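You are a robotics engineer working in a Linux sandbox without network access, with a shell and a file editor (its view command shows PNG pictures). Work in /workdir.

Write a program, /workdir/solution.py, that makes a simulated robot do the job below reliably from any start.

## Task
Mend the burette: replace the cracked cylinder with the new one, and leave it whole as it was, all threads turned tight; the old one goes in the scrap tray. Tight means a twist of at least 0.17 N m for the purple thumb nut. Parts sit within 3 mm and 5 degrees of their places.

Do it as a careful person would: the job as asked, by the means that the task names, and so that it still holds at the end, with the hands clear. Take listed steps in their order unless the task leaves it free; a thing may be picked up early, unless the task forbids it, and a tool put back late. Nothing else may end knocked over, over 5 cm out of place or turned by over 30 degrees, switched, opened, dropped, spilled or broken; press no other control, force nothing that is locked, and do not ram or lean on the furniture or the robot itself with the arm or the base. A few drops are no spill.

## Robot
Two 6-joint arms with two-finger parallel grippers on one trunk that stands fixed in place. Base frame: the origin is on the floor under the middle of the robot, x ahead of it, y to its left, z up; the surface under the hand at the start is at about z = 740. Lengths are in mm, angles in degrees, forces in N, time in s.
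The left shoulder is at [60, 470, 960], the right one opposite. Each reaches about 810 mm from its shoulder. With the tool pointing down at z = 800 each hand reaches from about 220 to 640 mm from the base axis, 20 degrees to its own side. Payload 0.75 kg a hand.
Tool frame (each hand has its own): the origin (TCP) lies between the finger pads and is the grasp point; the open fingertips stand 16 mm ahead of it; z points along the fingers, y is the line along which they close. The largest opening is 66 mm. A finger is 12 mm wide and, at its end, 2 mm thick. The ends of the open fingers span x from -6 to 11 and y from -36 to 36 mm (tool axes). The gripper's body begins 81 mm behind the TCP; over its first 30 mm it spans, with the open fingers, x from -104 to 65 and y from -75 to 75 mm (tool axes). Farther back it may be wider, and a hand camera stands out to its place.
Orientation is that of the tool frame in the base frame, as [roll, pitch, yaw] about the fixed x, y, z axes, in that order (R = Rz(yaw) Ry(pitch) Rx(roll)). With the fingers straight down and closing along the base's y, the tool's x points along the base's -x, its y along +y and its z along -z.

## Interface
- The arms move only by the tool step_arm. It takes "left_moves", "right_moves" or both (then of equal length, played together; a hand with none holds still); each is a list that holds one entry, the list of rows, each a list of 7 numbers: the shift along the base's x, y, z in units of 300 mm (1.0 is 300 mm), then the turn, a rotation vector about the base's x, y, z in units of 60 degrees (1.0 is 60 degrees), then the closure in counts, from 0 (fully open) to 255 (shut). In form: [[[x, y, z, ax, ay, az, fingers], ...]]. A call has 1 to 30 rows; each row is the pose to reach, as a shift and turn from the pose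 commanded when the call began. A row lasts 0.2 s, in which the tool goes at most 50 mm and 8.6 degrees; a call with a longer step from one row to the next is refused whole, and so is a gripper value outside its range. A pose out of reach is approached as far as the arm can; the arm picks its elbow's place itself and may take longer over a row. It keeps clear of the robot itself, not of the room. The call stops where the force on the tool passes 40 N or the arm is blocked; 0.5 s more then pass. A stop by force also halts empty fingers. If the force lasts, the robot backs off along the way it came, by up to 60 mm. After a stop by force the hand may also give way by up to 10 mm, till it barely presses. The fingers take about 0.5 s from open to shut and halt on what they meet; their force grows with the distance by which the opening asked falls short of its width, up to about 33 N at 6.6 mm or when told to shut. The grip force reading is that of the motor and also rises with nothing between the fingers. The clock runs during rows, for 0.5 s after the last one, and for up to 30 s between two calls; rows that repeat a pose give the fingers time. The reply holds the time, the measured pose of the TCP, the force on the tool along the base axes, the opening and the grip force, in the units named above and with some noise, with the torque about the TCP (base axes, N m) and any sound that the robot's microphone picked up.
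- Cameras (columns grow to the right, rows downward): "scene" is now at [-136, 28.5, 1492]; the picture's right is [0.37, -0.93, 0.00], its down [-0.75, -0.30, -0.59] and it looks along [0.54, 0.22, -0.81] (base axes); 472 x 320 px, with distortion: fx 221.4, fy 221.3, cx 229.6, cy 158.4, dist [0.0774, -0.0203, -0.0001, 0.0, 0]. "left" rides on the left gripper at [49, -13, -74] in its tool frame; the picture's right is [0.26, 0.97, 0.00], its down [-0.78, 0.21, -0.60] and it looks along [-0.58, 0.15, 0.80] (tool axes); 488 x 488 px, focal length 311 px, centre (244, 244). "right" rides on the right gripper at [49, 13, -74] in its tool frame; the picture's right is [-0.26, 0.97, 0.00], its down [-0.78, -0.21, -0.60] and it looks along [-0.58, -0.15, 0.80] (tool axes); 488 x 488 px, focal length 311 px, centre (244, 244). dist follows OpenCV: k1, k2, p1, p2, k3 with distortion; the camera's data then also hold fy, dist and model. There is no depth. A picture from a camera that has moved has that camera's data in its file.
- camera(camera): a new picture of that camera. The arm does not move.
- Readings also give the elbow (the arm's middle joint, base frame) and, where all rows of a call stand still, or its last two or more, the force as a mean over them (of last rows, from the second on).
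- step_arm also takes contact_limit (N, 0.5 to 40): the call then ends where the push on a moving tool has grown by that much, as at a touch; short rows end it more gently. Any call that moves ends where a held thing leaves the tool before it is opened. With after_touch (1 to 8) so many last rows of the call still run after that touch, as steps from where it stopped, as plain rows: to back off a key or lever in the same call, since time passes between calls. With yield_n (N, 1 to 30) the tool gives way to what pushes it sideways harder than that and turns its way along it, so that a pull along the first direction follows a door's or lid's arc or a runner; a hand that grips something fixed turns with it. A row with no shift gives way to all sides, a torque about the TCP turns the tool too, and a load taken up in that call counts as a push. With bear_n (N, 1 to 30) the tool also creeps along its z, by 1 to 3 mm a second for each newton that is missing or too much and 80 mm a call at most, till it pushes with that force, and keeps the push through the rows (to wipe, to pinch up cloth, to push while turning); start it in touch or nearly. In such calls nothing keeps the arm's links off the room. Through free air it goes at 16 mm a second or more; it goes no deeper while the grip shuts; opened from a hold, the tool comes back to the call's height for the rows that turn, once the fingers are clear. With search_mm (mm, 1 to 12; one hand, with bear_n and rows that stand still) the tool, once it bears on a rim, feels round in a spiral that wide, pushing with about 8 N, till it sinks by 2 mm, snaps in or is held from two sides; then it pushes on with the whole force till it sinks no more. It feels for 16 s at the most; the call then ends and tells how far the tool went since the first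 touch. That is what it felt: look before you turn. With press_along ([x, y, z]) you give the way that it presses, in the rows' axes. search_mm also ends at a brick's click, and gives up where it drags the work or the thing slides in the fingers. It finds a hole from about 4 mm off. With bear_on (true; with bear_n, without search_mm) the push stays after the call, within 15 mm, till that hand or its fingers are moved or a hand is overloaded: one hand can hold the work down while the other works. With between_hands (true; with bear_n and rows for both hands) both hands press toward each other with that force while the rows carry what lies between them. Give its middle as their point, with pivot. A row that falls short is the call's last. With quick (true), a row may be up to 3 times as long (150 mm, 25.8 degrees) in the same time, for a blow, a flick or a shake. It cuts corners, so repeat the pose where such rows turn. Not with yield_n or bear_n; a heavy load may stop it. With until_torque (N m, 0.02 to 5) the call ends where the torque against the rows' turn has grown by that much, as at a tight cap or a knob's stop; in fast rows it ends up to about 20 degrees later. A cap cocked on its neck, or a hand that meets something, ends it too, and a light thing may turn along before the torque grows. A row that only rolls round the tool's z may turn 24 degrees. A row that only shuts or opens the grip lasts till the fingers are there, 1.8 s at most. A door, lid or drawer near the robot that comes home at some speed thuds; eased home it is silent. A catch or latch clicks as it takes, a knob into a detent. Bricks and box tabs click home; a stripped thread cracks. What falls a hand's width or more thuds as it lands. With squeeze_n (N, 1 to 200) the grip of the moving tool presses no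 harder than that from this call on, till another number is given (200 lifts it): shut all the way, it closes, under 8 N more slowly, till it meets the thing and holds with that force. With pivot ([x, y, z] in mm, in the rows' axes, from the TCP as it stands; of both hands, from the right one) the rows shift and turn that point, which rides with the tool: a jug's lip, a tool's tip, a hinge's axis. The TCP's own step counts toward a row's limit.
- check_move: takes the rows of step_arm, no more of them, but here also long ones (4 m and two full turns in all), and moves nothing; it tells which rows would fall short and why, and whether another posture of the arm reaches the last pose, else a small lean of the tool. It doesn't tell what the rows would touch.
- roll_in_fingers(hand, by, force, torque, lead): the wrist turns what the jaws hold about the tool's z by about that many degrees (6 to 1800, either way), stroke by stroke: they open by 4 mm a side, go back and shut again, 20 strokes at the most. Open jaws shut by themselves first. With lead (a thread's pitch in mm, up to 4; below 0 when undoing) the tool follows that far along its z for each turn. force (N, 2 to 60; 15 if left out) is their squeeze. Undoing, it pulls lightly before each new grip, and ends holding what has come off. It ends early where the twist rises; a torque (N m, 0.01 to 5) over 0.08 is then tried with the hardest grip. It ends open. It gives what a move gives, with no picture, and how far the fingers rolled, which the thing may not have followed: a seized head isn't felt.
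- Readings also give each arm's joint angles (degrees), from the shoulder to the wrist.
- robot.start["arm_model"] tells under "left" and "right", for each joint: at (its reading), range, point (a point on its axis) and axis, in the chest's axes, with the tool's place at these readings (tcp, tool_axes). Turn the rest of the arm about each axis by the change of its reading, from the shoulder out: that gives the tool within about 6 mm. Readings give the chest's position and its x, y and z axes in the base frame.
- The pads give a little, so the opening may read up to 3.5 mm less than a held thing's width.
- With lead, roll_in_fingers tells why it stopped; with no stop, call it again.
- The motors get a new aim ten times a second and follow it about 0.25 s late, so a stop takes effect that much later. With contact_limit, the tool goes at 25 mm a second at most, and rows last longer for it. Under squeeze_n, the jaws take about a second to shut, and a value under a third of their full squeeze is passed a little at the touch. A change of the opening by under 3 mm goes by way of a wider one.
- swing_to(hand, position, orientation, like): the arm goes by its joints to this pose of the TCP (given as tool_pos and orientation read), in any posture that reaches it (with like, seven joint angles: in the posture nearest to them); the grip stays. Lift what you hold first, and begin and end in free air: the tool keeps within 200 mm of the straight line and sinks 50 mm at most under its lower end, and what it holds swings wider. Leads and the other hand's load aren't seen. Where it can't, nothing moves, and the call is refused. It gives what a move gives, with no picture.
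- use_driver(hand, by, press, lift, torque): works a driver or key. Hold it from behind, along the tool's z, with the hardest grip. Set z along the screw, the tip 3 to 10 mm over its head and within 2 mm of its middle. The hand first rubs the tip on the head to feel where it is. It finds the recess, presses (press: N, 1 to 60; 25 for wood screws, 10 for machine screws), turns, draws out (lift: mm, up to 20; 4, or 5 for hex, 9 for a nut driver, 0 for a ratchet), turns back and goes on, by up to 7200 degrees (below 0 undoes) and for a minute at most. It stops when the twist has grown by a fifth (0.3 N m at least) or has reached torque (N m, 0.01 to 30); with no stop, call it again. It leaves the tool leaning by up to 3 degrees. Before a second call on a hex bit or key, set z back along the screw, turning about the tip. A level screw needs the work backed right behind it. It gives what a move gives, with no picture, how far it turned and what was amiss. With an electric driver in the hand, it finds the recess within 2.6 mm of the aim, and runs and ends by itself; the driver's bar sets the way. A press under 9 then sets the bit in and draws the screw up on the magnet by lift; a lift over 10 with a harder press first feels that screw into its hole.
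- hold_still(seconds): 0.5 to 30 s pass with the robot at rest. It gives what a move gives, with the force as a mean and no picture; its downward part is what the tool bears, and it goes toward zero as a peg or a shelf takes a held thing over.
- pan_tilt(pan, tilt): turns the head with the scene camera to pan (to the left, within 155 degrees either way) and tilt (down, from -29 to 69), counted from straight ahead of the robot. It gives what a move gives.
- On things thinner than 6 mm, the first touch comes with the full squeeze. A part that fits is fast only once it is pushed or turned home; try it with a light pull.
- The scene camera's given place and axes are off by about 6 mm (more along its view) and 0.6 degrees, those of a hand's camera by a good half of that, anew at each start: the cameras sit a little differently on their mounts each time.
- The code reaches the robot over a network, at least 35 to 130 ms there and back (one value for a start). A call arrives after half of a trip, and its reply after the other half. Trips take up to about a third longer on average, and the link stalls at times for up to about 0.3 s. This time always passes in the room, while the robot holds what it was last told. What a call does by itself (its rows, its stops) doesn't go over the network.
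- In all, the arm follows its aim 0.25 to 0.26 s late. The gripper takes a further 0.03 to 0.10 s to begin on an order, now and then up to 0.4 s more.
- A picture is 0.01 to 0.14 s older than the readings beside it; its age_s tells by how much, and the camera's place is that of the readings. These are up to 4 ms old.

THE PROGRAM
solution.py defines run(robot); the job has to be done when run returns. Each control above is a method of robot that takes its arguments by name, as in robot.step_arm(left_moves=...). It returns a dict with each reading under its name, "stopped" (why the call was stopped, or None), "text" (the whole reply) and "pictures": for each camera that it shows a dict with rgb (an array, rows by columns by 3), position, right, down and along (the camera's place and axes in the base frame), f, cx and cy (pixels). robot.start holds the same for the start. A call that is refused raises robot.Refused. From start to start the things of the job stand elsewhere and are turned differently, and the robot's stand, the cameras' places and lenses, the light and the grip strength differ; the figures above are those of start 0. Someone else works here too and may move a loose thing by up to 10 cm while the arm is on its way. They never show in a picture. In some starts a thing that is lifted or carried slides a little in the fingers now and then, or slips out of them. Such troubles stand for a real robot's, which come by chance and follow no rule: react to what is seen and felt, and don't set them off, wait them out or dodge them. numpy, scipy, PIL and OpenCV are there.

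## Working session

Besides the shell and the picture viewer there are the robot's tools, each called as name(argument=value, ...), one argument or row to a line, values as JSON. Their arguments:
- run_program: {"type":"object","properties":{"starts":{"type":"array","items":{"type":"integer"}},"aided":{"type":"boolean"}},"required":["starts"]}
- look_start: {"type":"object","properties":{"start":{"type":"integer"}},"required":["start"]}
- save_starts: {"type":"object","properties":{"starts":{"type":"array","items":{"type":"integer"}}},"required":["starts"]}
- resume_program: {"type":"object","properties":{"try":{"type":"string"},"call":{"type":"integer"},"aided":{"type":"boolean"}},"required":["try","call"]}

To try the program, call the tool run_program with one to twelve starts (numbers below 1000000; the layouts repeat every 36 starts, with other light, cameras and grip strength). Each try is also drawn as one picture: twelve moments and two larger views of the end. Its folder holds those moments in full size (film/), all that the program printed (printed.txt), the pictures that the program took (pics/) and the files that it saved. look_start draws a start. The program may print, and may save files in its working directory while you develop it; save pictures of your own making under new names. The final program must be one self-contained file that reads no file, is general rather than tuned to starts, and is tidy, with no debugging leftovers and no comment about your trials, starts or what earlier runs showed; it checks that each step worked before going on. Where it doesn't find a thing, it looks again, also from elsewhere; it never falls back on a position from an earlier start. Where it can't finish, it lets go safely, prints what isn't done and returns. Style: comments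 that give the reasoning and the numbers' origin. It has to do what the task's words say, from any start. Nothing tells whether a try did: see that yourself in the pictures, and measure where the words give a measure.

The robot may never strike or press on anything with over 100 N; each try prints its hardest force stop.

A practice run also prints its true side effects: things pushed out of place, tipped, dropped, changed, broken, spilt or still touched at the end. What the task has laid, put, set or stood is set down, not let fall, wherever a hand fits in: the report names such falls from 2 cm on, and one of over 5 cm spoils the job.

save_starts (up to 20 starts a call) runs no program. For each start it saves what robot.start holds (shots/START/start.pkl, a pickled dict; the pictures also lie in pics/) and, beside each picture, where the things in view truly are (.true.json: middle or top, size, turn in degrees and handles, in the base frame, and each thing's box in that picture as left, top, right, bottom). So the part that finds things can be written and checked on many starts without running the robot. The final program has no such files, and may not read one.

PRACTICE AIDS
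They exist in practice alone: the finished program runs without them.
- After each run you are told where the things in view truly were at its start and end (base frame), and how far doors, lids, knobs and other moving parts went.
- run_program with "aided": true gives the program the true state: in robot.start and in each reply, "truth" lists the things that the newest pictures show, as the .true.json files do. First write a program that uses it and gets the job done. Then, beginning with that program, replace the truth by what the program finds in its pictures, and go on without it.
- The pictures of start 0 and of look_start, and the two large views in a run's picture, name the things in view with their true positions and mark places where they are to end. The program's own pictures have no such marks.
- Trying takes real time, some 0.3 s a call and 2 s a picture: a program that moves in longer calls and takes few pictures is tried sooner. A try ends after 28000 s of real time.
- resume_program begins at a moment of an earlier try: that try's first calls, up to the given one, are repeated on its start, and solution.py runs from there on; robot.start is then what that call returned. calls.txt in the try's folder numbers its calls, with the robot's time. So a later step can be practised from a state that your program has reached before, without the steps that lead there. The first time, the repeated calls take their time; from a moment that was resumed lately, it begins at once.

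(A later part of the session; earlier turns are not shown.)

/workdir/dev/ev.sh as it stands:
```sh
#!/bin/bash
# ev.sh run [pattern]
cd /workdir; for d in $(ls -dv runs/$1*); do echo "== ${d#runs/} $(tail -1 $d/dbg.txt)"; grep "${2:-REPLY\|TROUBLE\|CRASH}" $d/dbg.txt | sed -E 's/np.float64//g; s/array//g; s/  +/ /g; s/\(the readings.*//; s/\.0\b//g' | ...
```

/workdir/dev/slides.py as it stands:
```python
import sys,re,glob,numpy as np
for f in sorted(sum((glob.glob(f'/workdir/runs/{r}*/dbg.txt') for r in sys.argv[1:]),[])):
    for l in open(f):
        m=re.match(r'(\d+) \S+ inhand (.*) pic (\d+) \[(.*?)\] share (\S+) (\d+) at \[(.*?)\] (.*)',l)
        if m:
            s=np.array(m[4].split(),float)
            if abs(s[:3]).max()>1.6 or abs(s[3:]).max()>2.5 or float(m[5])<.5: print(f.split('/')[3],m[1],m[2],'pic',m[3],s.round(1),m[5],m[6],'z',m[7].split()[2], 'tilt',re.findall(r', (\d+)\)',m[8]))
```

```bash
cd /workdir; dev/ev.sh 025 "REPLY\|TROUBLE\|CRASH" 130 | grep -B1 -v "^==" ; python3 dev/slides.py 025 | awk '{print}' | cut -c1-110 | grep -v "cylinder.* -\?[12]\.[0-9] .*\] 0\.[789]"
```

```text
== 025_start1000 383 729s real 1136.29 cpu 126.76 pics 115
133 285s TROUBLE the new cylinder is not where it was
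215 457s TROUBLE the left thumb nut is not where it was
== 025_start1001 365 659s real 1050.39 cpu 80.52 pics 112
275 509s TROUBLE the right thumb nut is not where it was
--
== 025_start1004 419 727s real 1077.98 cpu 66.73 pics 116
34 69s REPLY step_arm stopped in row 14 (left hand): the arm was blocked (hand on something outside); the commanded pose is now th
34 69s TROUBLE the left arm was stopped: stopped in row 14 (left hand): the arm was blocked (hand on something outside); the comma
== 025_start1005 437 691s real 1055.62 cpu 67.48 pics 150
301 528s TROUBLE the left thumb nut does not go down to its seat
--
== 025_start1008 441 764s real 1174.99 cpu 101.15 pics 121
324 590s TROUBLE the right thumb nut is not where it was
== 025_start1009 421 677s real 1045.89 cpu 69.73 pics 149
290 518s TROUBLE the left thumb nut does not go down to its seat
== 025_start1010 496 867s real 1362.3 cpu 140.11 pics 148
143 308s TROUBLE the new cylinder is not where it was
293 560s TROUBLE the left thumb nut does not go down to its seat
025_start1001 48 right thumb nut pic 17 [-0.6  0.   3.9  0.   2.1 -0. ] 0.77 67 z 71.22 tilt []
025_start1001 86 left thumb nut pic 31 [-0.7  0.1  4.2 -0.   1.5 -0. ] 0.86 76 z 72.68 tilt []
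025_start1001 205 left thumb nut pic 76 [ 0.1  0.  -0.3  0.1  2.7  0. ] 0.80 70 z 113.29 tilt []
025_start1004 62 right thumb nut pic 18 [-0.7 -0.2  0.3 -0.4 -3.3 -0. ] 0.78 62 z 127.94 tilt []
025_start1004 154 cracked cylinder pic 51 [ 0.7 -0.3 -2.  -0.1 -0.8  0.1] 0.83 194 z 14.14 tilt []
025_start1005 52 right thumb nut pic 16 [ 0.4  0.   0.2 -0.1 -2.9  0. ] 0.66 40 z 133.17 tilt []
025_start1005 54 right thumb nut pic 17 [-0.8 -0.2  2.2 -0.4  4.9 -0. ] 0.86 75 z 76.23 tilt []
025_start1007 48 right thumb nut pic 16 [ 0.1  0.1 -0.  -0.1 -3.2  0. ] 0.67 42 z 132.54 tilt []
025_start1007 50 right thumb nut pic 17 [-0.8 -0.1  5.1 -0.1  2.8 -0. ] 0.83 74 z 72.62 tilt []
025_start1007 109 left thumb nut pic 36 [ 0.6 -0.1  1.7  0.   1.4 -0. ] 0.64 27 z 74.12 tilt []
025_start1007 109 left thumb nut pic 36 [-0.6  0.1 -1.9  0.  -0.6 -0. ] 0.65 28 z 72.65 tilt []
025_start1007 378 right thumb nut pic 112 [ 1.3 -0.   3.3 -0.  -0.4  0. ] 0.82 62 z 134.88 tilt []
025_start1008 230 left thumb nut pic 76 [ 0.  -0.  -0.2  0.1  3.1  0. ] 0.80 73 z 114.82 tilt []
025_start1008 238 left thumb nut pic 79 [ 0.1 -0.2 -0.4  0.1  4.7 -0. ] 0.82 68 z 114.94 tilt []
025_start1009 51 right thumb nut pic 16 [ 0.7  0.2 -0.3 -0.2 -4.3  0. ] 0.68 50 z 135.83 tilt []
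025_start1009 53 right thumb nut pic 17 [-1.  -0.2  2.4 -0.3  3.5 -0. ] 0.82 86 z 71.72 tilt []
025_start1009 150 cracked cylinder pic 51 [ 0.8  0.2 -2.   0.1 -0.8 -0.1] 0.76 192 z 13.59 tilt []
025_start1009 263 left thumb nut pic 85 [ 0.  -0.  -0.2  0.1  3.5 -0. ] 0.80 67 z 113.7 tilt []
025_start1009 311 left thumb nut pic 107 [ 0.1  0.  -0.3  0.   3.9 -0. ] 0.81 67 z 114.3 tilt []
025_start1010 264 left thumb nut pic 85 [ 0.1 -0.  -0.3  0.1  2.7 -0. ] 0.80 70 z 113.66 tilt []
025_start1010 270 left thumb nut pic 88 [ 0.1  0.  -0.6  0.2  8.9 -0. ] 0.81 67 z 113.01 tilt []
025_start1010 280 left thumb nut pic 91 [ 0.1 -0.  -0.1  0.1  4.4 -0. ] 0.80 55 z 113.23 tilt []
025_start1010 286 left thumb nut pic 94 [ 0.3  0.1 -0.6  0.2  4.8 -0.1] 0.77 46 z 114.05 tilt []
025_start1010 292 left thumb nut pic 97 [ 0.3  0.1 -0.3  0.2  9.4 -0.1] 0.77 46 z 113.9 tilt []
025_start1010 305 left thumb nut pic 101 [-0.  -0.  -0.1  0.   3.7 -0. ] 0.79 44 z 113.84 tilt []
025_start1010 313 left thumb nut pic 104 [ 0.2  0.1 -0.2 -0.   2.9  0. ] 0.86 44 z 113.62 tilt []
```

```bash
cd /workdir; wc -l dev/src/*; cat dev/src/60_job.py
```

```text
   83 dev/src/10_geom.py
  128 dev/src/20_shapes.py
  246 dev/src/30_view.py
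  342 dev/src/40_arm.py
  287 dev/src/50_bench.py
  473 dev/src/60_job.py
 1559 total

# ---------------------------------------------------------------------------------------------
# The job
# ---------------------------------------------------------------------------------------------

SLIP_ON = 16.0   # the fingers open this much wider than a part
SQUEEZE = 5.0    # and ask for this much less: about 20 N, firm but no danger to glass
STROKE = 160.0   # the wrist rolls this far either way, 15 degrees short of its stops
TIGHT = 0.17     # N m, from the task
# Up to 0.15 N m of the twist that is read is friction in the wrist and on the valve head, and the
# fingers slip from about 0.47 N m on.
FULL_TWIST = TIGHT + 0.275


class Job(Bench):

    # -- choosing grips and places

    def strain(self, arm, part, frame, grip):
        """How awkward it is to hold the part in that pose with that grip; infinite where it won't do."""
        tool = frame @ grip
        slant = 180 - tilt(tool)
        if slant > 50:
            return np.inf
        spare = -max(arm.overreach(tool), arm.overreach(shift(z=part.entry * part.fitted(frame) + 4) @ tool))
        if spare < -8:
            return np.inf
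        _, shoulder, _, twist, wrist, roll = arm.solve(tool)
        if shoulder > 68 or abs(twist) > 100 or not 15 < wrist < 121 or abs(roll) > 155:
            return np.inf
        points = apply(tool, arm.surface(part.width + SLIP_ON))
        room, height = distance(points, self.bodies(part)).min(), points[:, 2].min() - min(frame[2, 3], TABLE)
        if room < 0.5 or height < -3:
            return np.inf
        return ((slant / 17) ** 2 + abs(roll) / 150 + 12 / room + (max(0, 20 - spare) / 8) ** 2
                + max(0, 2 - height) ** 2 + max(0, shoulder - 64))

    def easiest(self, arm, part, frames, grip):
        """The least strain over these poses of the part, and the pose that has it."""
        strains = [self.strain(arm, part, frame, grip) for frame in frames]
        return min(strains), frames[np.argmin(strains)]

    def carry_plan(self, part, source, target):
        """The best way to take the part from one pose to another in one grip: cost, arm, grip, and pose at the source."""
        best = np.inf, None, None, None
        for lean, arm, yaw in itertools.product(sorted(range(-174, 181, 6), key=abs), self.arms, (0,) if part.is_round else (-90, 90)):
            cost, grip = 3 * (arm is not self.arm) + 2 * (lean < 0), part.grip(lean, yaw)
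            slants = abs(abs(lean) - np.array([tilt(source), tilt(target)]))
            if slants.max() < 45 and cost + ((slants / 17) ** 2).sum() < best[0]:
                strain, frame = self.easiest(arm, part, part.alike(source, False), grip)
                if cost + strain < best[0]:
                    cost += strain + self.easiest(arm, part, part.alike(target), grip)[0]
                    best = min(best, (cost, arm, grip, frame), key=lambda plan: plan[0])
        return best

    def free_places(self, part, arms):
        """A few places on the bare table for the part, best first: roomy, near the burette and in these arms' reach."""
        places, margins = self.bare[:, :3], self.bare[:, 3]
        room = np.minimum(margins + 10, distance(places + (0, 0, 10), self.bodies(part))) - part.radius
        far = np.max([norm((places - arm.shoulder)[:, :2], axis=1) for arm in arms], axis=0)
        offsets = places - self.burette[:3, 3]
        costs = norm(offsets, axis=1) + np.maximum(offsets[:, 0], 0) + 3 * np.maximum(far - 550, 0) + np.maximum(60 - room, 0) ** 2 / 5
        best = []
        for place in places[np.argsort(costs)]:
            if len(best) < 4 and all(norm(place - other) > 40 for other in best):
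                best.append(place)
        return [pose(place, self.burette[:3, :3]) for place in best]

    def route(self, part, target):
        """The next carry toward the target (None for any free place): arm, grip, and poses at the source and the end.

        A toppled part is first righted by quarter turns, whose last 10 degrees it does by its own
        weight. Where no single grip does well at both ends, the part is set down on the way.
        """
        lie, arm = 90 * round(tilt(part.frame) / 90), self.nearest(part.frame[:3, 3])
        targets = [target]
        if lie or target is None:
            targets = [place @ part.resting(turn("y", max(lie - 80, 0))) for place in self.free_places(part, [arm])[:2]]
        plans = [(*self.carry_plan(part, part.frame, target), target) for target in targets]
        if min(plan[0] for plan in plans) > (35 if lie else 14):
            places = self.free_places(part, [arm, self.nearest(targets[0][:3, 3])])
            for place, yaw in itertools.product(places, SPINS[::3] if lie else SPINS[:1]):
                place = place @ part.resting(yaw @ turn("y", lie))
                onward = self.carry_plan(part, place, targets[0])[0] + 5
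                if onward < min(plan[0] for plan in plans) and (lie or norm((place - part.frame)[:3, 3]) > 30):
                    cost, *plan = self.carry_plan(part, part.frame, place)
                    plans.append((cost + onward, *plan, place))
        cost, *plan = min(plans, key=lambda plan: plan[0])
        note("route", part.name, [(round(p[0], 1), p[1] and p[1].side, p[1] and round(180 - tilt(p[2])), p[4][:2, 3]) for p in plans])  #D
        if cost == np.inf:
            raise Trouble(f"no grip on the {part.name} is free and in reach")
        return plan

    def place_for_held(self, target=None):
        """The target, if the held part can be put there with the grip that it is in; else a free place, upright if it may be."""
        part, arm = self.held, self.arm
        places = [place @ part.resting(turn("y", degrees)) for degrees, place
                  in itertools.product((0, 10, 100, 170), self.free_places(part, [arm]))]
        for place in places if target is None else (target, *places):
            if self.easiest(arm, part, part.alike(place), inv(self.in_hand))[0] < np.inf:
                return place
        raise Trouble(f"the {part.name} can't be set down as it is held")

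    # -- taking and putting

    def check_hold(self):
        """Make sure that the part is still between the fingers, and see how it sits there: it may slide."""
        part, arm = self.held, self.arm
        if arm.gap < part.width - 3.5:
            raise Trouble(f"the {part.name} is not between the fingers")
        view, pads, best = self.look(), shift(z=part.depth), 0.45
        for in_hand in [self.in_hand @ shift(z=-slid) for slid in (0, 5, 10, 15)]:
            six, _, share, count = view.fit([(part.shape, arm.tool @ in_hand)], arm.tool @ pads, spread(2, 0.4, 2, 0.6, 4, 0.6),
                                            self.bodies(part), 18)
            note("inhand", part.name, "pic", view.number, six, "share %.2f" % share, count, "at", to_six(inv(self.burette) @ arm.tool @ pads @ from_six(six) @ inv(pads) @ in_hand), truth(part.name))  #D
            if share > best:
                best, self.in_hand = share, pads @ from_six(six) @ inv(pads) @ in_hand
            if best > 0.65:
                break
        return view

    def confirm(self, part):
        """Look at the part that the hand is about to take: someone may have moved it."""
        view = self.look()
        if view.sees(view.project(apply(part.frame, corners(part.shape)))).mean() < 0.5:
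            return  # a leaning hand has it in sight only from lower down
        # Only from close by does it show which way up a fallen nut lies.
        guesses = [part.frame, part.reversed()] if part.fell and part in self.nuts else [part.frame]
        if not (part.fitted(part.frame) and view.anchored or self.measure(view, part, guesses)):
            part.lost = not self.spot(view, part)
            raise Trouble(f"the {part.name} is not where it was")
        if tilt(inv(guesses[0]) @ part.frame) > 30:
            raise Trouble(f"the {part.name} does not lie as it seemed to")

    def close_on(self, part, grip):
        """Come down around the part in three steps, with a look after each, and grip it."""
        arm = self.arm
        arm.grip(part.width + SLIP_ON)
        self.travel(self.above(shift(z=30) @ part.frame @ grip))
        self.confirm(part)
        top = apply(part.frame, corners(part.shape))[:, 2].max() - apply(part.frame, (0, 0, part.waist))[2]
        arm.move(shift(z=top + FINGERTIP) @ part.frame @ grip)
        for _ in range(2):
            self.confirm(part)
            arm.settle(part.frame @ grip, 1)
        # The closing fingers bring the part to their middle.
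        in_hand = pose((inv(arm.tool) @ part.frame @ grip)[:3, 3] * (1, 0, 1)) @ inv(grip)
        arm.grip(part.width - SQUEEZE)
        if abs(arm.gap - part.width) > 3:
            raise Trouble(f"the fingers closed to {arm.gap} mm on the {part.name}")
        self.held, self.in_hand = part, in_hand

    def take(self, part, grip):
        self.close_on(part, grip)
        if part.fitted(part.frame):
            self.arm.move(shift(z=part.entry + 8) @ part.frame @ inv(self.in_hand), speed=5, free=False)

    def let_go(self):
        part, arm = self.held, self.arm
        part.frame, self.held = arm.tool @ self.in_hand, None
        arm.release(part.width + SLIP_ON)
        arm.move(self.above(shift(z=35) @ arm.tool), speed=12)

    def lower(self, place, height, speed=3):
        """Lead the held part to that height over a place, where it may touch. Gives the height that it has then."""
        self.arm.move(shift(z=height) @ place @ inv(self.in_hand), speed, free=False)
        self.check_hold()
        return (self.arm.tool @ self.in_hand - place)[2, 3]

    def insert(self, place):
        """Slide the held part down the piston or the studs, with only tenths of a mm of play."""
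        part, arm = self.held, self.arm
        for _ in range(5):
            for _ in range(2):
                arm.settle(shift(z=part.entry + 3) @ place @ inv(self.in_hand))
                self.check_hold()
            arm.settle(shift(z=part.entry + 3) @ place @ inv(self.in_hand))
            if self.lower(place, part.entry - 6) < part.entry - 2.5 and self.lower(place, -2.5) < 1.5:
                return
            arm.move(shift(z=part.entry + 8) @ place @ inv(self.in_hand), speed=5, free=False)
        raise Trouble(f"the {part.name} does not go down to its seat")

    def check_place(self, view, place):
        """See that nothing has been moved onto the place for the held part, nor the tray from under it."""
        into_tray = self.in_tray(place[:3, 3])
        before = self.tray.frame
        for other in self.parts:
            if other is not self.held and not other.fitted(other.frame) and norm((other.frame - place)[:2, 3]) < 160 + other.radius:
                if not self.spot(view, other) and into_tray and other is self.tray:
                    self.find(other)
        if into_tray and norm((self.tray.frame - before)[:2, 3]) > 20:
            raise Trouble("the scrap tray is not where it was")
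        if not into_tray and distance(place[:3, 3] + (0, 0, 10), self.bodies(self.held)) < self.held.radius + 8:
            raise Trouble(f"the place for the {self.held.name} is no longer free")

    def put(self, place):
        """Set the held part down at the place, let go, and see where it then is."""
        part, arm = self.held, self.arm
        strain, place = self.easiest(arm, part, part.alike(place), inv(self.in_hand))
        note("put", part.name, strain, place[:3, 3])  #D
        if strain == np.inf:
            raise Trouble(f"the {part.name} can't be set down as it is held")
        over = self.above(shift(z=part.entry * part.fitted(place) + 8) @ place @ inv(self.in_hand))
        self.travel(over)
        view = self.check_hold()
        if part.fitted(place):
            self.insert(place)
        else:
            self.check_place(view, place)
            if self.in_tray(place[:3, 3]):
                place = pose(apply(self.tray.frame, (0, 0, TRAY_FLOOR)), place[:3, :3])
            if norm((arm.tool - over)[:2, 3]) > 20:
                self.travel(over)
            arm.settle(shift(z=8) @ place @ inv(self.in_hand), 2)
            self.check_hold()
            self.lower(place, -3.5, speed=4)
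        self.let_go()
        part.fell = tilt(place) > 5
        part.lost = is_tipping(place) or not self.measure(self.look(), part, [place], 2 if part.fitted(place) else 4)

    def bring(self, part, where):
        """One move toward having the part on its "seat", in the "tray", or "aside". Tells whether it was there already."""
        if part.lost:
            self.find(part)
        if not self.held and {"seat": part.is_seated(), "aside": part.frame[2, 3] < TABLE + 20,
                              "tray": self.in_tray(apply(part.frame, part.middle)) and not part.fell}[where]:
            return True
        target = {"seat": part.seat, "tray": self.tray.frame @ shift(z=TRAY_FLOOR), "aside": None}[where]
        if part in self.nuts and where == "aside" and not self.held and part.fitted(part.frame):
            self.undo(part)
        if self.held:
            place = self.place_for_held(target)
        else:
            arm, grip, part.frame, place = self.route(part, target)
            planned_blind = arm not in self.ready
            self.use(arm)
            if planned_blind:  # now that the arm knows its errors, another grip may be better
                return False
            self.take(part, grip)
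        self.put(place)
        return False

    # -- the scale

    def face_scale(self):
        """Turn the new cylinder so that its scale reads from the front. The burette works without, so this ends nothing."""
        for _ in range(7):
            try:
                if self.turn_scale():
                    return True
            except Trouble as trouble:
                note("TROUBLE", trouble)  #D
                self.recover()
        print("The new cylinder's scale could not be turned to the front.")
        return True

    def turn_scale(self):
        """Look at the scale, and turn it by one stroke. Tells whether it was at the front already."""
        arm, tube = self.arm, self.new
        front, middle = bearing(-self.burette[:, 0]), apply(tube.seat, tube.middle)
        self.travel(self.vantage(middle, 140, wrap(front - bearing(arm.shoulder - middle)), lean=20))
        view = self.look()
        self.measure(view, tube, [tube.seat], 2)
        facing = view.scale_bearing(pose(tube.frame[:3, 3]), self.bodies(tube))
        note("scale", "pic", view.number, facing, front, truth("new cyl"))  #D
        # The studs leave the fingers 55 degrees to either side. A scale out of sight is at least that far round.
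        angle = 110 if facing is None else np.clip(wrap(front - facing), -110, 110)
        if abs(angle) < 3:
            return True
        # A light grip with the very tips: farther down, the fingers would not pass the studs.
        level = shift(z=TUBE_HEIGHT - 10 + FINGERTIP) @ tube.seat
        start = min((level @ turn("z", yaw - angle / 2) @ DOWN for yaw in (-90, 90)), key=lambda tool: abs(arm.solve(tool)[5] - arm.mirror * angle / 2))
        arm.grip(tube.width + 8)
        self.travel(self.above(start))
        arm.settle(shift(z=14) @ start, 1)
        self.look()
        arm.settle(start, 1)
        arm.stroke(arm.joints[5] - arm.mirror * angle, tube.width - 2.5, 0)
        self.state("scale turn")  #D
        arm.release(tube.width + 8)
        arm.move(self.above(arm.tool), speed=10)
        return False

    # -- the nuts

    def nut_height(self, nut):
        """Look how many mm, and so turns, the nut on its stud stands over the valve head."""
        view = self.look()
        frame = pose(np.r_[nut.seat[:2, 3], nut.frame[2, 3]])
        six, _, share, count = view.fit([(nut.shape, frame)], frame, spread(0.3, 0.3, 5, 1, 1), self.bodies(nut), 20)
        note("nut", "pic", view.number, six, "share %.2f" % share, count, "height", frame[2, 3] + six[2] - nut.seat[2, 3] + THREAD, truth("nut"))  #D
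        if share < 0.5:
            raise Trouble(f"the {nut.name} is not seen on its stud")
        nut.frame = frame @ shift(z=six[2])
        return nut.frame[2, 3] - nut.seat[2, 3] + THREAD

    def around(self, nut):
        """The tool's pose with the fingers around the nut and the wrist's axis along the stud."""
        return self.arm.facing(nut.frame[:3, 3]) @ nut.grip() @ shift(z=1.5)

    def reach_for(self, nut):
        """Bring the open fingers of the nearer arm around the nut. Gives the nut's height."""
        self.use(self.nearest(nut.seat[:3, 3]))
        self.arm.grip(nut.width + SLIP_ON)
        self.travel(self.above(shift(z=25) @ self.around(nut)))
        self.nut_height(nut)
        self.arm.settle(self.around(nut), 1)
        return self.nut_height(nut)

    def regrip(self, nut, roll):
        """Let the nut go and roll the wrist back; off the middle, the fingers would knock against it on the way."""
        arm, goal = self.arm, self.around(nut)
        if self.off_middle(nut) > 3:
            arm.release(nut.width + SLIP_ON)
            arm.settle(goal @ turn("z", bearing((inv(goal) @ arm.tool)[:, 0])), 1.5)
        arm.wind_back(roll, nut.width + 12, goal)
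        arm.settle(goal @ turn("z", bearing((inv(goal) @ arm.tool)[:, 0])), 1.8)

    def off_middle(self, nut):
        return norm(apply(inv(self.arm.tool) @ nut.frame, nut.middle)[:2])

    def undo(self, nut):
        """Turn the nut anticlockwise till it follows a light pull. Ends holding it."""
        height = reckoned = self.reach_for(nut)
        arm = self.arm
        for _ in range(14):
            self.regrip(nut, STROKE * arm.mirror)
            # Only a tight nut needs the hardest grip.
            arm.stroke(-STROKE * arm.mirror, nut.width - (7 if height < 1 else 4), 0)
            self.state("undo")  #D
            height, reckoned = self.nut_height(nut), reckoned + 2 * STROKE / 360
            if (height > THREAD - 0.3 or (reckoned > THREAD and height > THREAD - 1.2)) and self.pull_off(nut):
                return
        raise Trouble(f"the {nut.name} does not come off")

    def pull_off(self, nut):
        """Pull with about 10 N, and lift the nut off its stud if it follows. Tells whether it did."""
        arm, start = self.arm, self.arm.tool
        arm.send([(arm.straining(7), nut.width - SQUEEZE)] * 4)
        note("pull", "rise", (arm.tool - start)[2, 3], "F", self.readings[arm.side + "_wrist_force"], truth("nut"))  #D
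        if (arm.tool - start)[2, 3] < 1.5:
            return False
        self.held, self.in_hand = nut, shift(z=(start - nut.frame @ nut.grip())[2, 3]) @ inv(nut.grip())
        arm.move(shift(z=20) @ start, speed=5, free=False)
        if (arm.tool - start)[2, 3] < 12:
            self.held = None
            return False
        self.check_hold()
        return True

    def tighten(self, nut):
        """Run the nut down in whole strokes, then in small steps till the twist is well over what is asked."""
        height = self.reach_for(nut)
        arm, reckoned, twists = self.arm, min(height, THREAD), []
        for _ in range(18):
            self.regrip(nut, -STROKE * arm.mirror)
            # Fingers that slip on a tight nut walk off it, so a whole stroke must end before it is home.
            if height > 2 or min(height, reckoned) > 1.15:
                arm.stroke(STROKE * arm.mirror, nut.width - 3, -2)
                reckoned -= 2 * STROKE / 360
                self.state("run")  #D
            else:
                twists.append(self.pull_tight(nut))
                # A weak grip slips before the full twist; a little less, three times over, does as well.
                if twists[-1] > FULL_TWIST or sum(twist > FULL_TWIST - 0.1 for twist in twists) >= 3:
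                    break
            height = self.nut_height(nut)
        else:
            raise Trouble(f"the {nut.name} does not come tight")
        arm.release(nut.width + SLIP_ON)
        arm.move(self.above(shift(z=25) @ arm.tool), speed=12)
        if self.nut_height(nut) > 1.5:
            raise Trouble(f"the {nut.name} has jammed above the valve head")
        return True

    def pull_tight(self, nut):
        """One stroke in small steps with the hardest grip. Gives the greatest twist that was read.

        Once the nut is home the twist grows by 0.011 N m a degree, so then the steps are smaller still.
        """
        arm, twists = self.arm, [TIGHT]
        arm.grip(0)
        while arm.joints[5] * arm.mirror < STROKE - 10 and twists[-1] < FULL_TWIST:
            step = 18 if twists[-1] < TIGHT else 7
            if arm.send([(arm.backward(arm.aim) + (0, 0, 0, 0, 0, step * arm.mirror), 0)]):
                break
            self.state("tighten")  #D
            twists.append(self.readings[arm.side + "_ft_torque"][2])
            if self.off_middle(nut) > 3.5:
                break
        return max(twists)

    def state(self, tag):  #D
        arm = self.arm  #D
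        note(tag, "tool", apply(inv(self.burette), arm.tool[:3, 3]), "tilt", arm.tool[:2, 2] * 57.3, "q6", arm.joints[5], "gap", arm.gap, *(self.readings[arm.side + k] for k in ("_grasp_force", "_wrist_force", "_ft_torque")))  #D

    def fasten(self, nut):
        return self.bring(nut, "seat") and self.tighten(nut)

    # -- the whole

    def recover(self):
        """After a step that failed: get the hand clear, keeping hold of a part that it still has."""
        part, arm = self.held, self.arm
        if part and arm.gap < part.width - 3:
            part.frame, part.lost, part.fell, self.held = arm.tool @ self.in_hand, True, True, None
        if arm:
            with contextlib.suppress(Trouble):
                if not self.held and arm.gap > arm.asked_gap + 2:
                    arm.release(min(arm.gap + SLIP_ON, OPEN))
                arm.move(self.above(arm.tool), speed=10, free=False)
            if self.misses >= 2:
                self.ready.discard(arm)

    def insist(self, step, *arguments):
        """Repeat a step till it tells that it is done; give up when the same trouble keeps coming back."""
        troubles = []
        for _ in range(20):
            try:
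                if step(*arguments):
                    return
            except Trouble as trouble:
                note("TROUBLE", trouble)  #D
                self.recover()
                troubles.append(str(trouble))
                if troubles.count(troubles[-1]) > 3:
                    raise
                print(f"Trying again: {trouble}.")
        raise Trouble("many tries have not helped")

    def take_stock(self):
        if not self.parts:
            self.survey()
        for part in self.parts:
            if part.lost:
                self.find(part)
        return True

    def leave(self):
        """Set down what is still held, and take the hand away."""
        if self.held:
            self.put(self.place_for_held())
        self.withdraw()
        return True

    def steps(self):
        """The job as what each step is to bring about, the step, and its arguments."""
        return [*((f"take off the {part.name}", self.bring, part, "aside") for part in (*self.nuts, self.head)),
                ("put the cracked cylinder in the scrap tray", self.bring, self.old, "tray"),
                ("fit the new cylinder", self.bring, self.new, "seat"),
                ("turn its scale to the front", self.face_scale),
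                ("put the valve head back", self.bring, self.head, "seat"),
                *((f"put the {nut.name} back and tighten it", self.fasten, nut) for nut in reversed(self.nuts))]

    def mend(self):
        left = [("mend the burette",)]
        try:
            self.insist(self.take_stock)
            left = self.steps()
            while left:
                self.insist(*left[0][1:])
                left.pop(0)
            print("The burette is mended.")
        except Trouble as trouble:
            print(f"Giving up: {trouble}. Not done: {'; '.join(step[0] for step in left)}.")
        try:
            self.insist(self.leave)
        except Trouble as trouble:
            print(f"The hand is not clear: {trouble}.")


def run(robot):
    Job(robot).mend()
```

```bash
cd /workdir; cat dev/src/50_bench.py; cat dev/lg.sh dev/mk.sh dev/final.sh dev/ev.sh
```

```text
# ---------------------------------------------------------------------------------------------
# The bench: what stands where, looking at it, and moving about without touching it
# ---------------------------------------------------------------------------------------------

ROOM = 12.0                        # kept free around a travelling hand, which trails by up to 10 mm
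HEADROOM = TABLE + TUBE_HEIGHT     # a travelling hand takes this for the table: a cylinder may be put anywhere
SPINS = [turn("z", degrees) for degrees in range(0, 360, 15)]


def spread(shift_x, shift_y, shift_z, turn_x=0.01, turn_y=0.01, turn_z=0.01):
    return np.diag(np.array([shift_x, shift_y, shift_z, turn_x, turn_y, turn_z]) ** 2)


class Part:
    """A thing that can be moved, with the pose in which it was last seen.

    The fingers close on its width at the height `waist`, which lies `depth` ahead of the TCP. It
    comes free `entry` above its seat on the burette.
    """

    def __init__(self, name, shape, seat=None, entry=0, width=0, waist=0, depth=0, is_round=False):
        self.name, self.shape, self.frame, self.seat, self.entry = name, shape, seat, seat, entry
        self.width, self.waist, self.depth, self.is_round = width, waist, depth, is_round
        self.radius, self.middle = norm(corners(shape)[:, :2], axis=1).max(), shape[0].corners.mean(0)
        self.lost, self.fell = False, False  # it is no longer where it was seen; it has slipped from the fingers

    def resting(self, rotation):
        """The pose in which the part, turned like that, rests on the origin with its middle over it."""
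        x, y, _ = apply(rotation, self.middle)
        return shift(-x, -y, -apply(rotation, corners(self.shape))[:, 2].min()) @ rotation

    def rests(self):
        """The ways in which it can stand or lie, about 15 degrees apart."""
        if not self.is_round:
            return [turn("z", degrees) for degrees in range(-90, 90, 15)]
        toppled = [DOWN, *(spin @ turn("y", 90) for spin in SPINS)] if self.fell else []
        return [self.resting(rotation) for rotation in (np.eye(4), *toppled)]

    def reversed(self):
        """The pose that it would have end for end."""
        place = pose(np.r_[apply(self.frame, self.middle)[:2], apply(self.frame, corners(self.shape))[:, 2].min()])
        return place @ self.resting(pose(rotation=self.frame[:3, :3]) @ DOWN)

    def alike(self, frame, is_goal=True):
        """The poses that are as good as this one. A part that is to be left to tip over may point any way."""
        if not self.is_round:
            return [frame]
        if is_goal and is_tipping(frame):
            middle = pose(apply(frame, self.middle))
            return [middle @ yaw @ inv(middle) @ frame @ spin for yaw in SPINS for spin in SPINS[::12]]
        return [frame @ spin for spin in SPINS]

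    def grip(self, lean=0, yaw=0):
        """The tool's pose in the part's frame; it leans about the line along which the fingers close."""
        return shift(z=self.waist) @ turn("z", yaw) @ turn("y", -lean) @ DOWN @ shift(z=-self.depth)

    def is_seated(self):
        return self.fitted(self.frame) and (self.frame - self.seat)[2, 3] < 2

    def fitted(self, frame):
        """Whether, in that pose, the part is on the piston or the studs."""
        if self.seat is None or tilt(frame) > 20:
            return False
        return norm((frame - self.seat)[:2, 3]) < 4 and -THREAD - 3 < (frame - self.seat)[2, 3] < self.entry


class Bench:
    def __init__(self, robot):
        self.readings = dict(robot.start)
        self.arms = [Arm(robot, self.readings, side) for side in ("left", "right")]
        self.arm, self.ready = None, set()    # the one arm that is over the table; those that know their errors
        self.held, self.in_hand = None, None  # the part in its fingers, and that part's pose in the tool frame
        self.misses = 0                       # looks in a row that did not make out the burette
        self.parts, self.fixtures = [], [PLATFORM]

    def bodies(self, *without):
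        if self.held:
            self.held.frame = self.arm.tool @ self.in_hand
        known = (part for part in self.parts if part.frame is not None and not (part.lost and part.fell))
        return [*self.fixtures, *((part.shape, part.frame) for part in known if part not in without)]

    # -- the scene camera

    def overview(self, pan):
        """A picture of the table from the head; the tilt puts the middle of the arms' reach in its middle."""
        self.arms[0].call("pan_tilt", pan=pan, tilt=52)
        view = View(self.arms[0].call("camera", camera="scene")["pictures"]["scene"])
        view.number = _S["n"]  #D
        return view

    def survey(self):
        """Find the burette, which from now on defines the coordinates, and what stands around it."""
        for arm in self.arms:
            arm.move(arm.home, speed=40)
        for pan in (5, -15, 25):
            view = self.overview(pan)
            view.expect(self.fixtures)
            for frame in view.search(WHOLE_SHAPE, [turn("z", degrees) for degrees in range(-90, 90, 10)],
                                     grid(range(280, 650, 6), range(-400, 400, 6), [TABLE]))[:3]:
                six, _, share, count = view.fit([(WHOLE_SHAPE, frame)], frame, spread(5, 5, 0.01, turn_z=6), reach=4)
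                note("burette", to_six(frame @ from_six(six)), share, count)  #D
                if share > 0.6:
                    self.furnish(view, frame @ from_six(six))
                    return
        raise Trouble("the burette is not in sight")

    def furnish(self, view, burette):
        self.burette = burette
        self.fixtures = [(BASE_SHAPE, burette), PLATFORM, *self.leaflet(view)]
        self.nuts = [Part(f"{side} thumb nut", NUT_SHAPE, burette @ shift(0, y, NUT_SEAT + THREAD), STUD_TOP - NUT_SEAT - THREAD,
                          24, 9.5, 10.5, True) for side, y in (("right", -STUD_Y), ("left", STUD_Y))]
        self.head = Part("valve head", HEAD_SHAPE, burette @ shift(z=SEAT), STUD_TOP - SEAT, 36, 9, 11)
        self.old, self.new = (Part(name, shape, burette @ shift(z=DECK), PISTON_TOP - DECK, 30, 48, 8, True)
                              for name, shape in (("cracked cylinder", CRACKED_SHAPE), ("new cylinder", TUBE_SHAPE)))
        self.tray = Part("scrap tray", TRAY_SHAPE)
        self.new.frame = None
        for nut in self.nuts:
            nut.frame = nut.seat @ shift(z=-THREAD)
        self.parts = [*self.nuts, self.head, self.old, self.new, self.tray]
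        for part in (self.tray, self.new):
            part.frame = next(iter(self.candidates(view, part)), None)
            part.lost = part.frame is None
            note(part.name, part.frame is not None and to_six(part.frame))  #D
        # For places 5 mm apart: how far the bare table goes on around each.
        places = grid(range(150, 800, 5), range(-500, 600, 5), [TABLE])
        bare = likeness(view.sample(view.colour, view.project(places)), BARE) > 0.1
        margins = 5 * cv2.distanceTransform(cv2.medianBlur(bare.reshape(130, -1).astype(np.uint8), 3), cv2.DIST_L2, 5).ravel()
        self.bare = np.c_[places, margins][(margins > 25) & (places[:, 0] % 15 == 0) & (places[:, 1] % 15 == 0)]

    def leaflet(self, view):
        """The leaflet behind the burette, if there is one: its foot is a long line between table and white paper."""
        guesses = grid(range(60, 330, 5), range(-150, 151, 20), range(-36, 37, 2))
        x, y, angle = guesses.T[:, :, None]
        cos, sin = np.cos(np.radians(angle)), np.sin(np.radians(angle))
        green = np.minimum(1.5 * likeness(view.colour, BARE), 1).astype(np.float32)
        paper = likeness(view.colour, WHITE[1]).astype(np.float32)

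        def beside(image, behind, along=np.linspace(-205, 205, 24)):
            offsets = np.stack([x + behind * cos - along * sin, y + behind * sin + along * cos, 0 * x * along], -1)
            return view.sample(image, view.project(self.burette[:3, 3] + offsets))

        score = ((beside(green, -9) * (beside(paper, 9) - beside(green, 9))).mean(1)
                 - 0.15 * beside(paper, 15, np.array([-225, 225])).mean(1))
        x, y, angle = guesses[score.argmax()]
        note("leaflet", x, y, angle, score.max())  #D
        return [(LEAFLET_SHAPE, pose(self.burette[:3, 3] + (x, y, 0)) @ turn("z", angle))] if score.max() > 0.25 else []

    # -- the hand camera

    def nearest(self, point):
        return min(self.arms, key=lambda arm: norm(point - arm.shoulder) - 10 * (arm is self.arm))

    def use(self, arm):
        """Let this arm take over the table. The first time, it learns its errors by looking at the burette."""
        if self.arm is not arm:
            self.withdraw()
            self.arm = arm
        if arm in self.ready:
            return
        looks, calibrated = 0, False
        for away, yaw in ((290, 0), (220, 60), (220, -60), (260, 20), (240, -40), (240, 45), (300, -15), (200, 30), (200, -30)):
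            self.travel(self.vantage(apply(self.burette, (0, 0, 50)), away, yaw))
            calibrated = calibrated or arm.calibrate_camera()
            looks = looks + 1 if self.look().anchored else 0
            if looks == 3:
                self.ready.add(arm)
                return
            if not looks:  # the looks disagree, and the first may be the wrong one
                arm.forget_errors()
        raise Trouble(f"the {arm.side} hand's camera does not make out the burette")

    def withdraw(self):
        if self.arm:
            self.travel(self.arm.home)
            self.arm = None

    def vantage(self, point, away, yaw, lean=0):
        """A pose with the point that far from the camera, in the open part of the picture beyond the fingertips."""
        camera = self.arm.mount[:3, 3]
        target = camera + away * unit((-20, 0, 60) - camera)
        tool = self.arm.facing(point) @ turn("z", yaw) @ turn("y", -lean) @ DOWN @ pose(-target)
        return self.above(self.arm.within_reach(tool, target))

    def look(self):
        """A picture from the working hand, whose place is then corrected by the burette's base and a seated head."""
        view = self.arm.look()
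        seated = self.head is not self.held and not self.head.lost and self.head.is_seated()
        base, *others = self.bodies(self.head) if seated else self.bodies()
        view.anchored = self.arm.locate(view, [base, (HEAD_SHAPE, self.head.seat)] if seated else [base], others)
        self.misses = 0 if view.anchored else self.misses + 1
        return view

    def measure(self, view, part, guesses, doubt=6):
        """Fit the part to the picture from poses of which one may be good to `doubt` mm. Tells whether it is there."""
        fits = []
        for frame in guesses:
            middle = pose(apply(frame, part.middle))
            reach = np.clip(2.5 * doubt * view.focal / norm((middle - view.camera)[:3, 3]), 10, 45)
            # The height takes up the arm's error, but the tray is seldom all in sight. What fell may be cocked.
            rising = 0.01 if part is self.tray else 2
            cocking = 5 if part.fell and frame[2, 2] > 0.7 and (part is self.head or frame[2, 3] > TABLE + 20) else 0.01
            turning = 0.01 if part.is_round and abs(frame[2, 2]) > 0.7 else doubt
            six, _, share, count = view.fit([(part.shape, frame)], middle, spread(doubt, doubt, rising, cocking, cocking, turning),
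                                            self.bodies(part), reach)
            note("measure", part.name, "pic", view.number, six, "share %.2f" % share, count, to_six(inv(self.burette) @ middle @ from_six(six) @ inv(middle) @ frame), truth(part.name))  #D
            if share > 0.6 and count >= 16 and abs(six[2]) < 6:
                # Against a guess speak the points that were missed, and having to lift the part off what it rests on.
                fits.append((count * (3 - 2 / share) - six[2] ** 2, middle @ from_six(six) @ inv(middle) @ frame))
        if fits:
            part.frame, part.lost = max(fits, key=lambda fit: fit[0])[1], False
        return bool(fits)

    def candidates(self, view, part):
        """Poses in which the part may be showing: on the table, and after a fall also in the tray or on the burette."""
        spots = grid(range(220, 750, 4), range(-450, 550, 4), [TABLE])
        if part.fell:
            spots[self.in_tray(spots), 2] += TRAY_FLOOR
            spots = np.vstack([spots, apply(self.burette, grid(range(-54, 55, 4), range(-62, 63, 4), [DECK - 1])),
                               apply(self.head.frame, grid(range(-16, 17, 4), range(-56, 57, 4), [NUT_SEAT - SEAT]))])
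        view.expect(self.bodies(part))
        return view.search(part.shape, part.rests(), spots)

    def in_tray(self, points):
        return (abs(apply(inv(self.tray.frame), points)) < (52, 47, 40)).all(-1)

    def spot(self, view, part):
        """Look for the part where it was, or on its seat if it fell near that, then all over the picture."""
        if part.frame is None:
            guesses = []
        elif not (part.lost and part.fell):
            guesses = [part.frame]
        else:
            guesses = [shift(z=z) @ part.seat for z in np.linspace(0, part.entry, 4) if norm((part.frame - part.seat)[:2, 3]) < 30]
        if self.measure(view, part, guesses):
            return True
        before = part.frame
        if not self.measure(view, part, self.candidates(view, part)):
            return False
        if part is self.new and tilt(part.frame) > 45:
            # Its ends look alike, but it topples away from where its foot lands, and then rolls without turning.
            way = before[:3, 2] if tilt(before) > 45 else apply(part.frame, part.middle) - before[:3, 3]
            if part.frame[:3, 2] @ np.r_[unit(way[:2]), 1] < 0:
                part.frame = part.reversed()
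        return True

    def find(self, part):
        """Look for the part from several sides, first around its last place, then around the burette."""
        middles = [self.burette[:3, 3] + (x, y, 0) for x, y in ((0, -170), (0, 170), (-120, 0), (100, 0))]
        if part.frame is not None:
            middles.insert(0, np.r_[part.frame[:2, 3], TABLE])
        for middle, yaw in itertools.product(middles, (0, 60, -60)):
            if not self.held:
                self.use(self.arm if self.arm and self.arm.overreach(pose(middle) @ DOWN) < 150 else self.nearest(middle))
            self.travel(self.vantage(middle, 310, yaw))
            if self.spot(self.look(), part):
                return
        raise Trouble(f"the {part.name} is nowhere to be seen")

    # -- moving about

    def clearance(self, tool):
        """How much room the working hand and its load have in that pose."""
        points = self.arm.surface(self.arm.gap)
        if self.held:
            points = np.vstack([points, apply(self.in_hand, surface(self.held.shape[0]))])
        points = apply(tool, points)
        return min(distance(points, self.bodies(self.held)).min(), points[:, 2].min() - HEADROOM)

    def above(self, tool):
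        """The lowest pose straight over this one with room to travel."""
        for rise in range(0, 200, 4):
            if self.clearance(self.arm.within_reach(shift(z=rise) @ tool)) > ROOM + 1:
                return shift(z=rise) @ tool
        raise Trouble("there is no room for the hand")

    def travel(self, goal):
        """Go straight up, across by the joints as low as there is room, and straight down."""
        arm, start = self.arm, self.arm.tool
        for level in np.arange(min(start[2, 3], goal[2, 3]), TABLE + 400, 12):
            up, over = (shift(z=max(0, level - end[2, 3])) @ end for end in (start, goal))
            first, last = arm.solve(up), arm.solve(over)
            across = np.linspace(first, last, int(norm((over - up)[:3, 3]) / 12 + abs(last - first)[3:].max() / 12) + 2)
            if all(self.clearance(arm.true_pose(joints, arm.errors)) > ROOM for joints in across):
                arm.follow([*arm.line(start, up), last, *arm.line(over, goal)])
                return
        raise Trouble("there is no free way for the hand")
#!/bin/bash
# lg.sh run from to [exclude]
awk -v a=$2 -v b=$3 '$1>=a && $1<=b' /workdir/runs/$1/dbg.txt | grep -v "${4:-locate}" | sed -E 's/np.float64//g; s/array//g; s/  +/ /g; s/\[ /[/g; s/ \]/]/g; s/\(the readings.*//; s/\.0\b//g; s/ sd \[.*//; s/(follow.* err \[[^]]*\]) \[[^]]*\]/\1/; s/(\.[0-9])[0-9]( |\])/\1\2/g' | cut -c1-${5:-190}
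#!/bin/sh
cd /workdir; { cat dev/src/*.py; [ -n "$1" ] && echo "REPLAY = ('$1', $2)"; cat dev/hook.py; } > solution.py
#!/bin/sh
cd /workdir; cat dev/src/*.py | grep -v '#D$' | python3 -c "
import sys,re
s=sys.stdin.read()
s=re.sub(r'\n{3,}(?=    )','\n\n',s); s=re.sub(r'\n+(?=# -{20,}\n# [A-Z])','\n\n\n',s)
print(s,end='')" > solution.py
#!/bin/bash
# ev.sh run [pattern]
cd /workdir; for d in $(ls -dv runs/$1*); do echo "== ${d#runs/} $(tail -1 $d/dbg.txt)"; grep "${2:-REPLY\|TROUBLE\|CRASH}" $d/dbg.txt | sed -E 's/np.float64//g; s/array//g; s/  +/ /g; s/\(the readings.*//; s/\.0\b//g' | cut -c1-${3:-170} | uniq -f2; done
```

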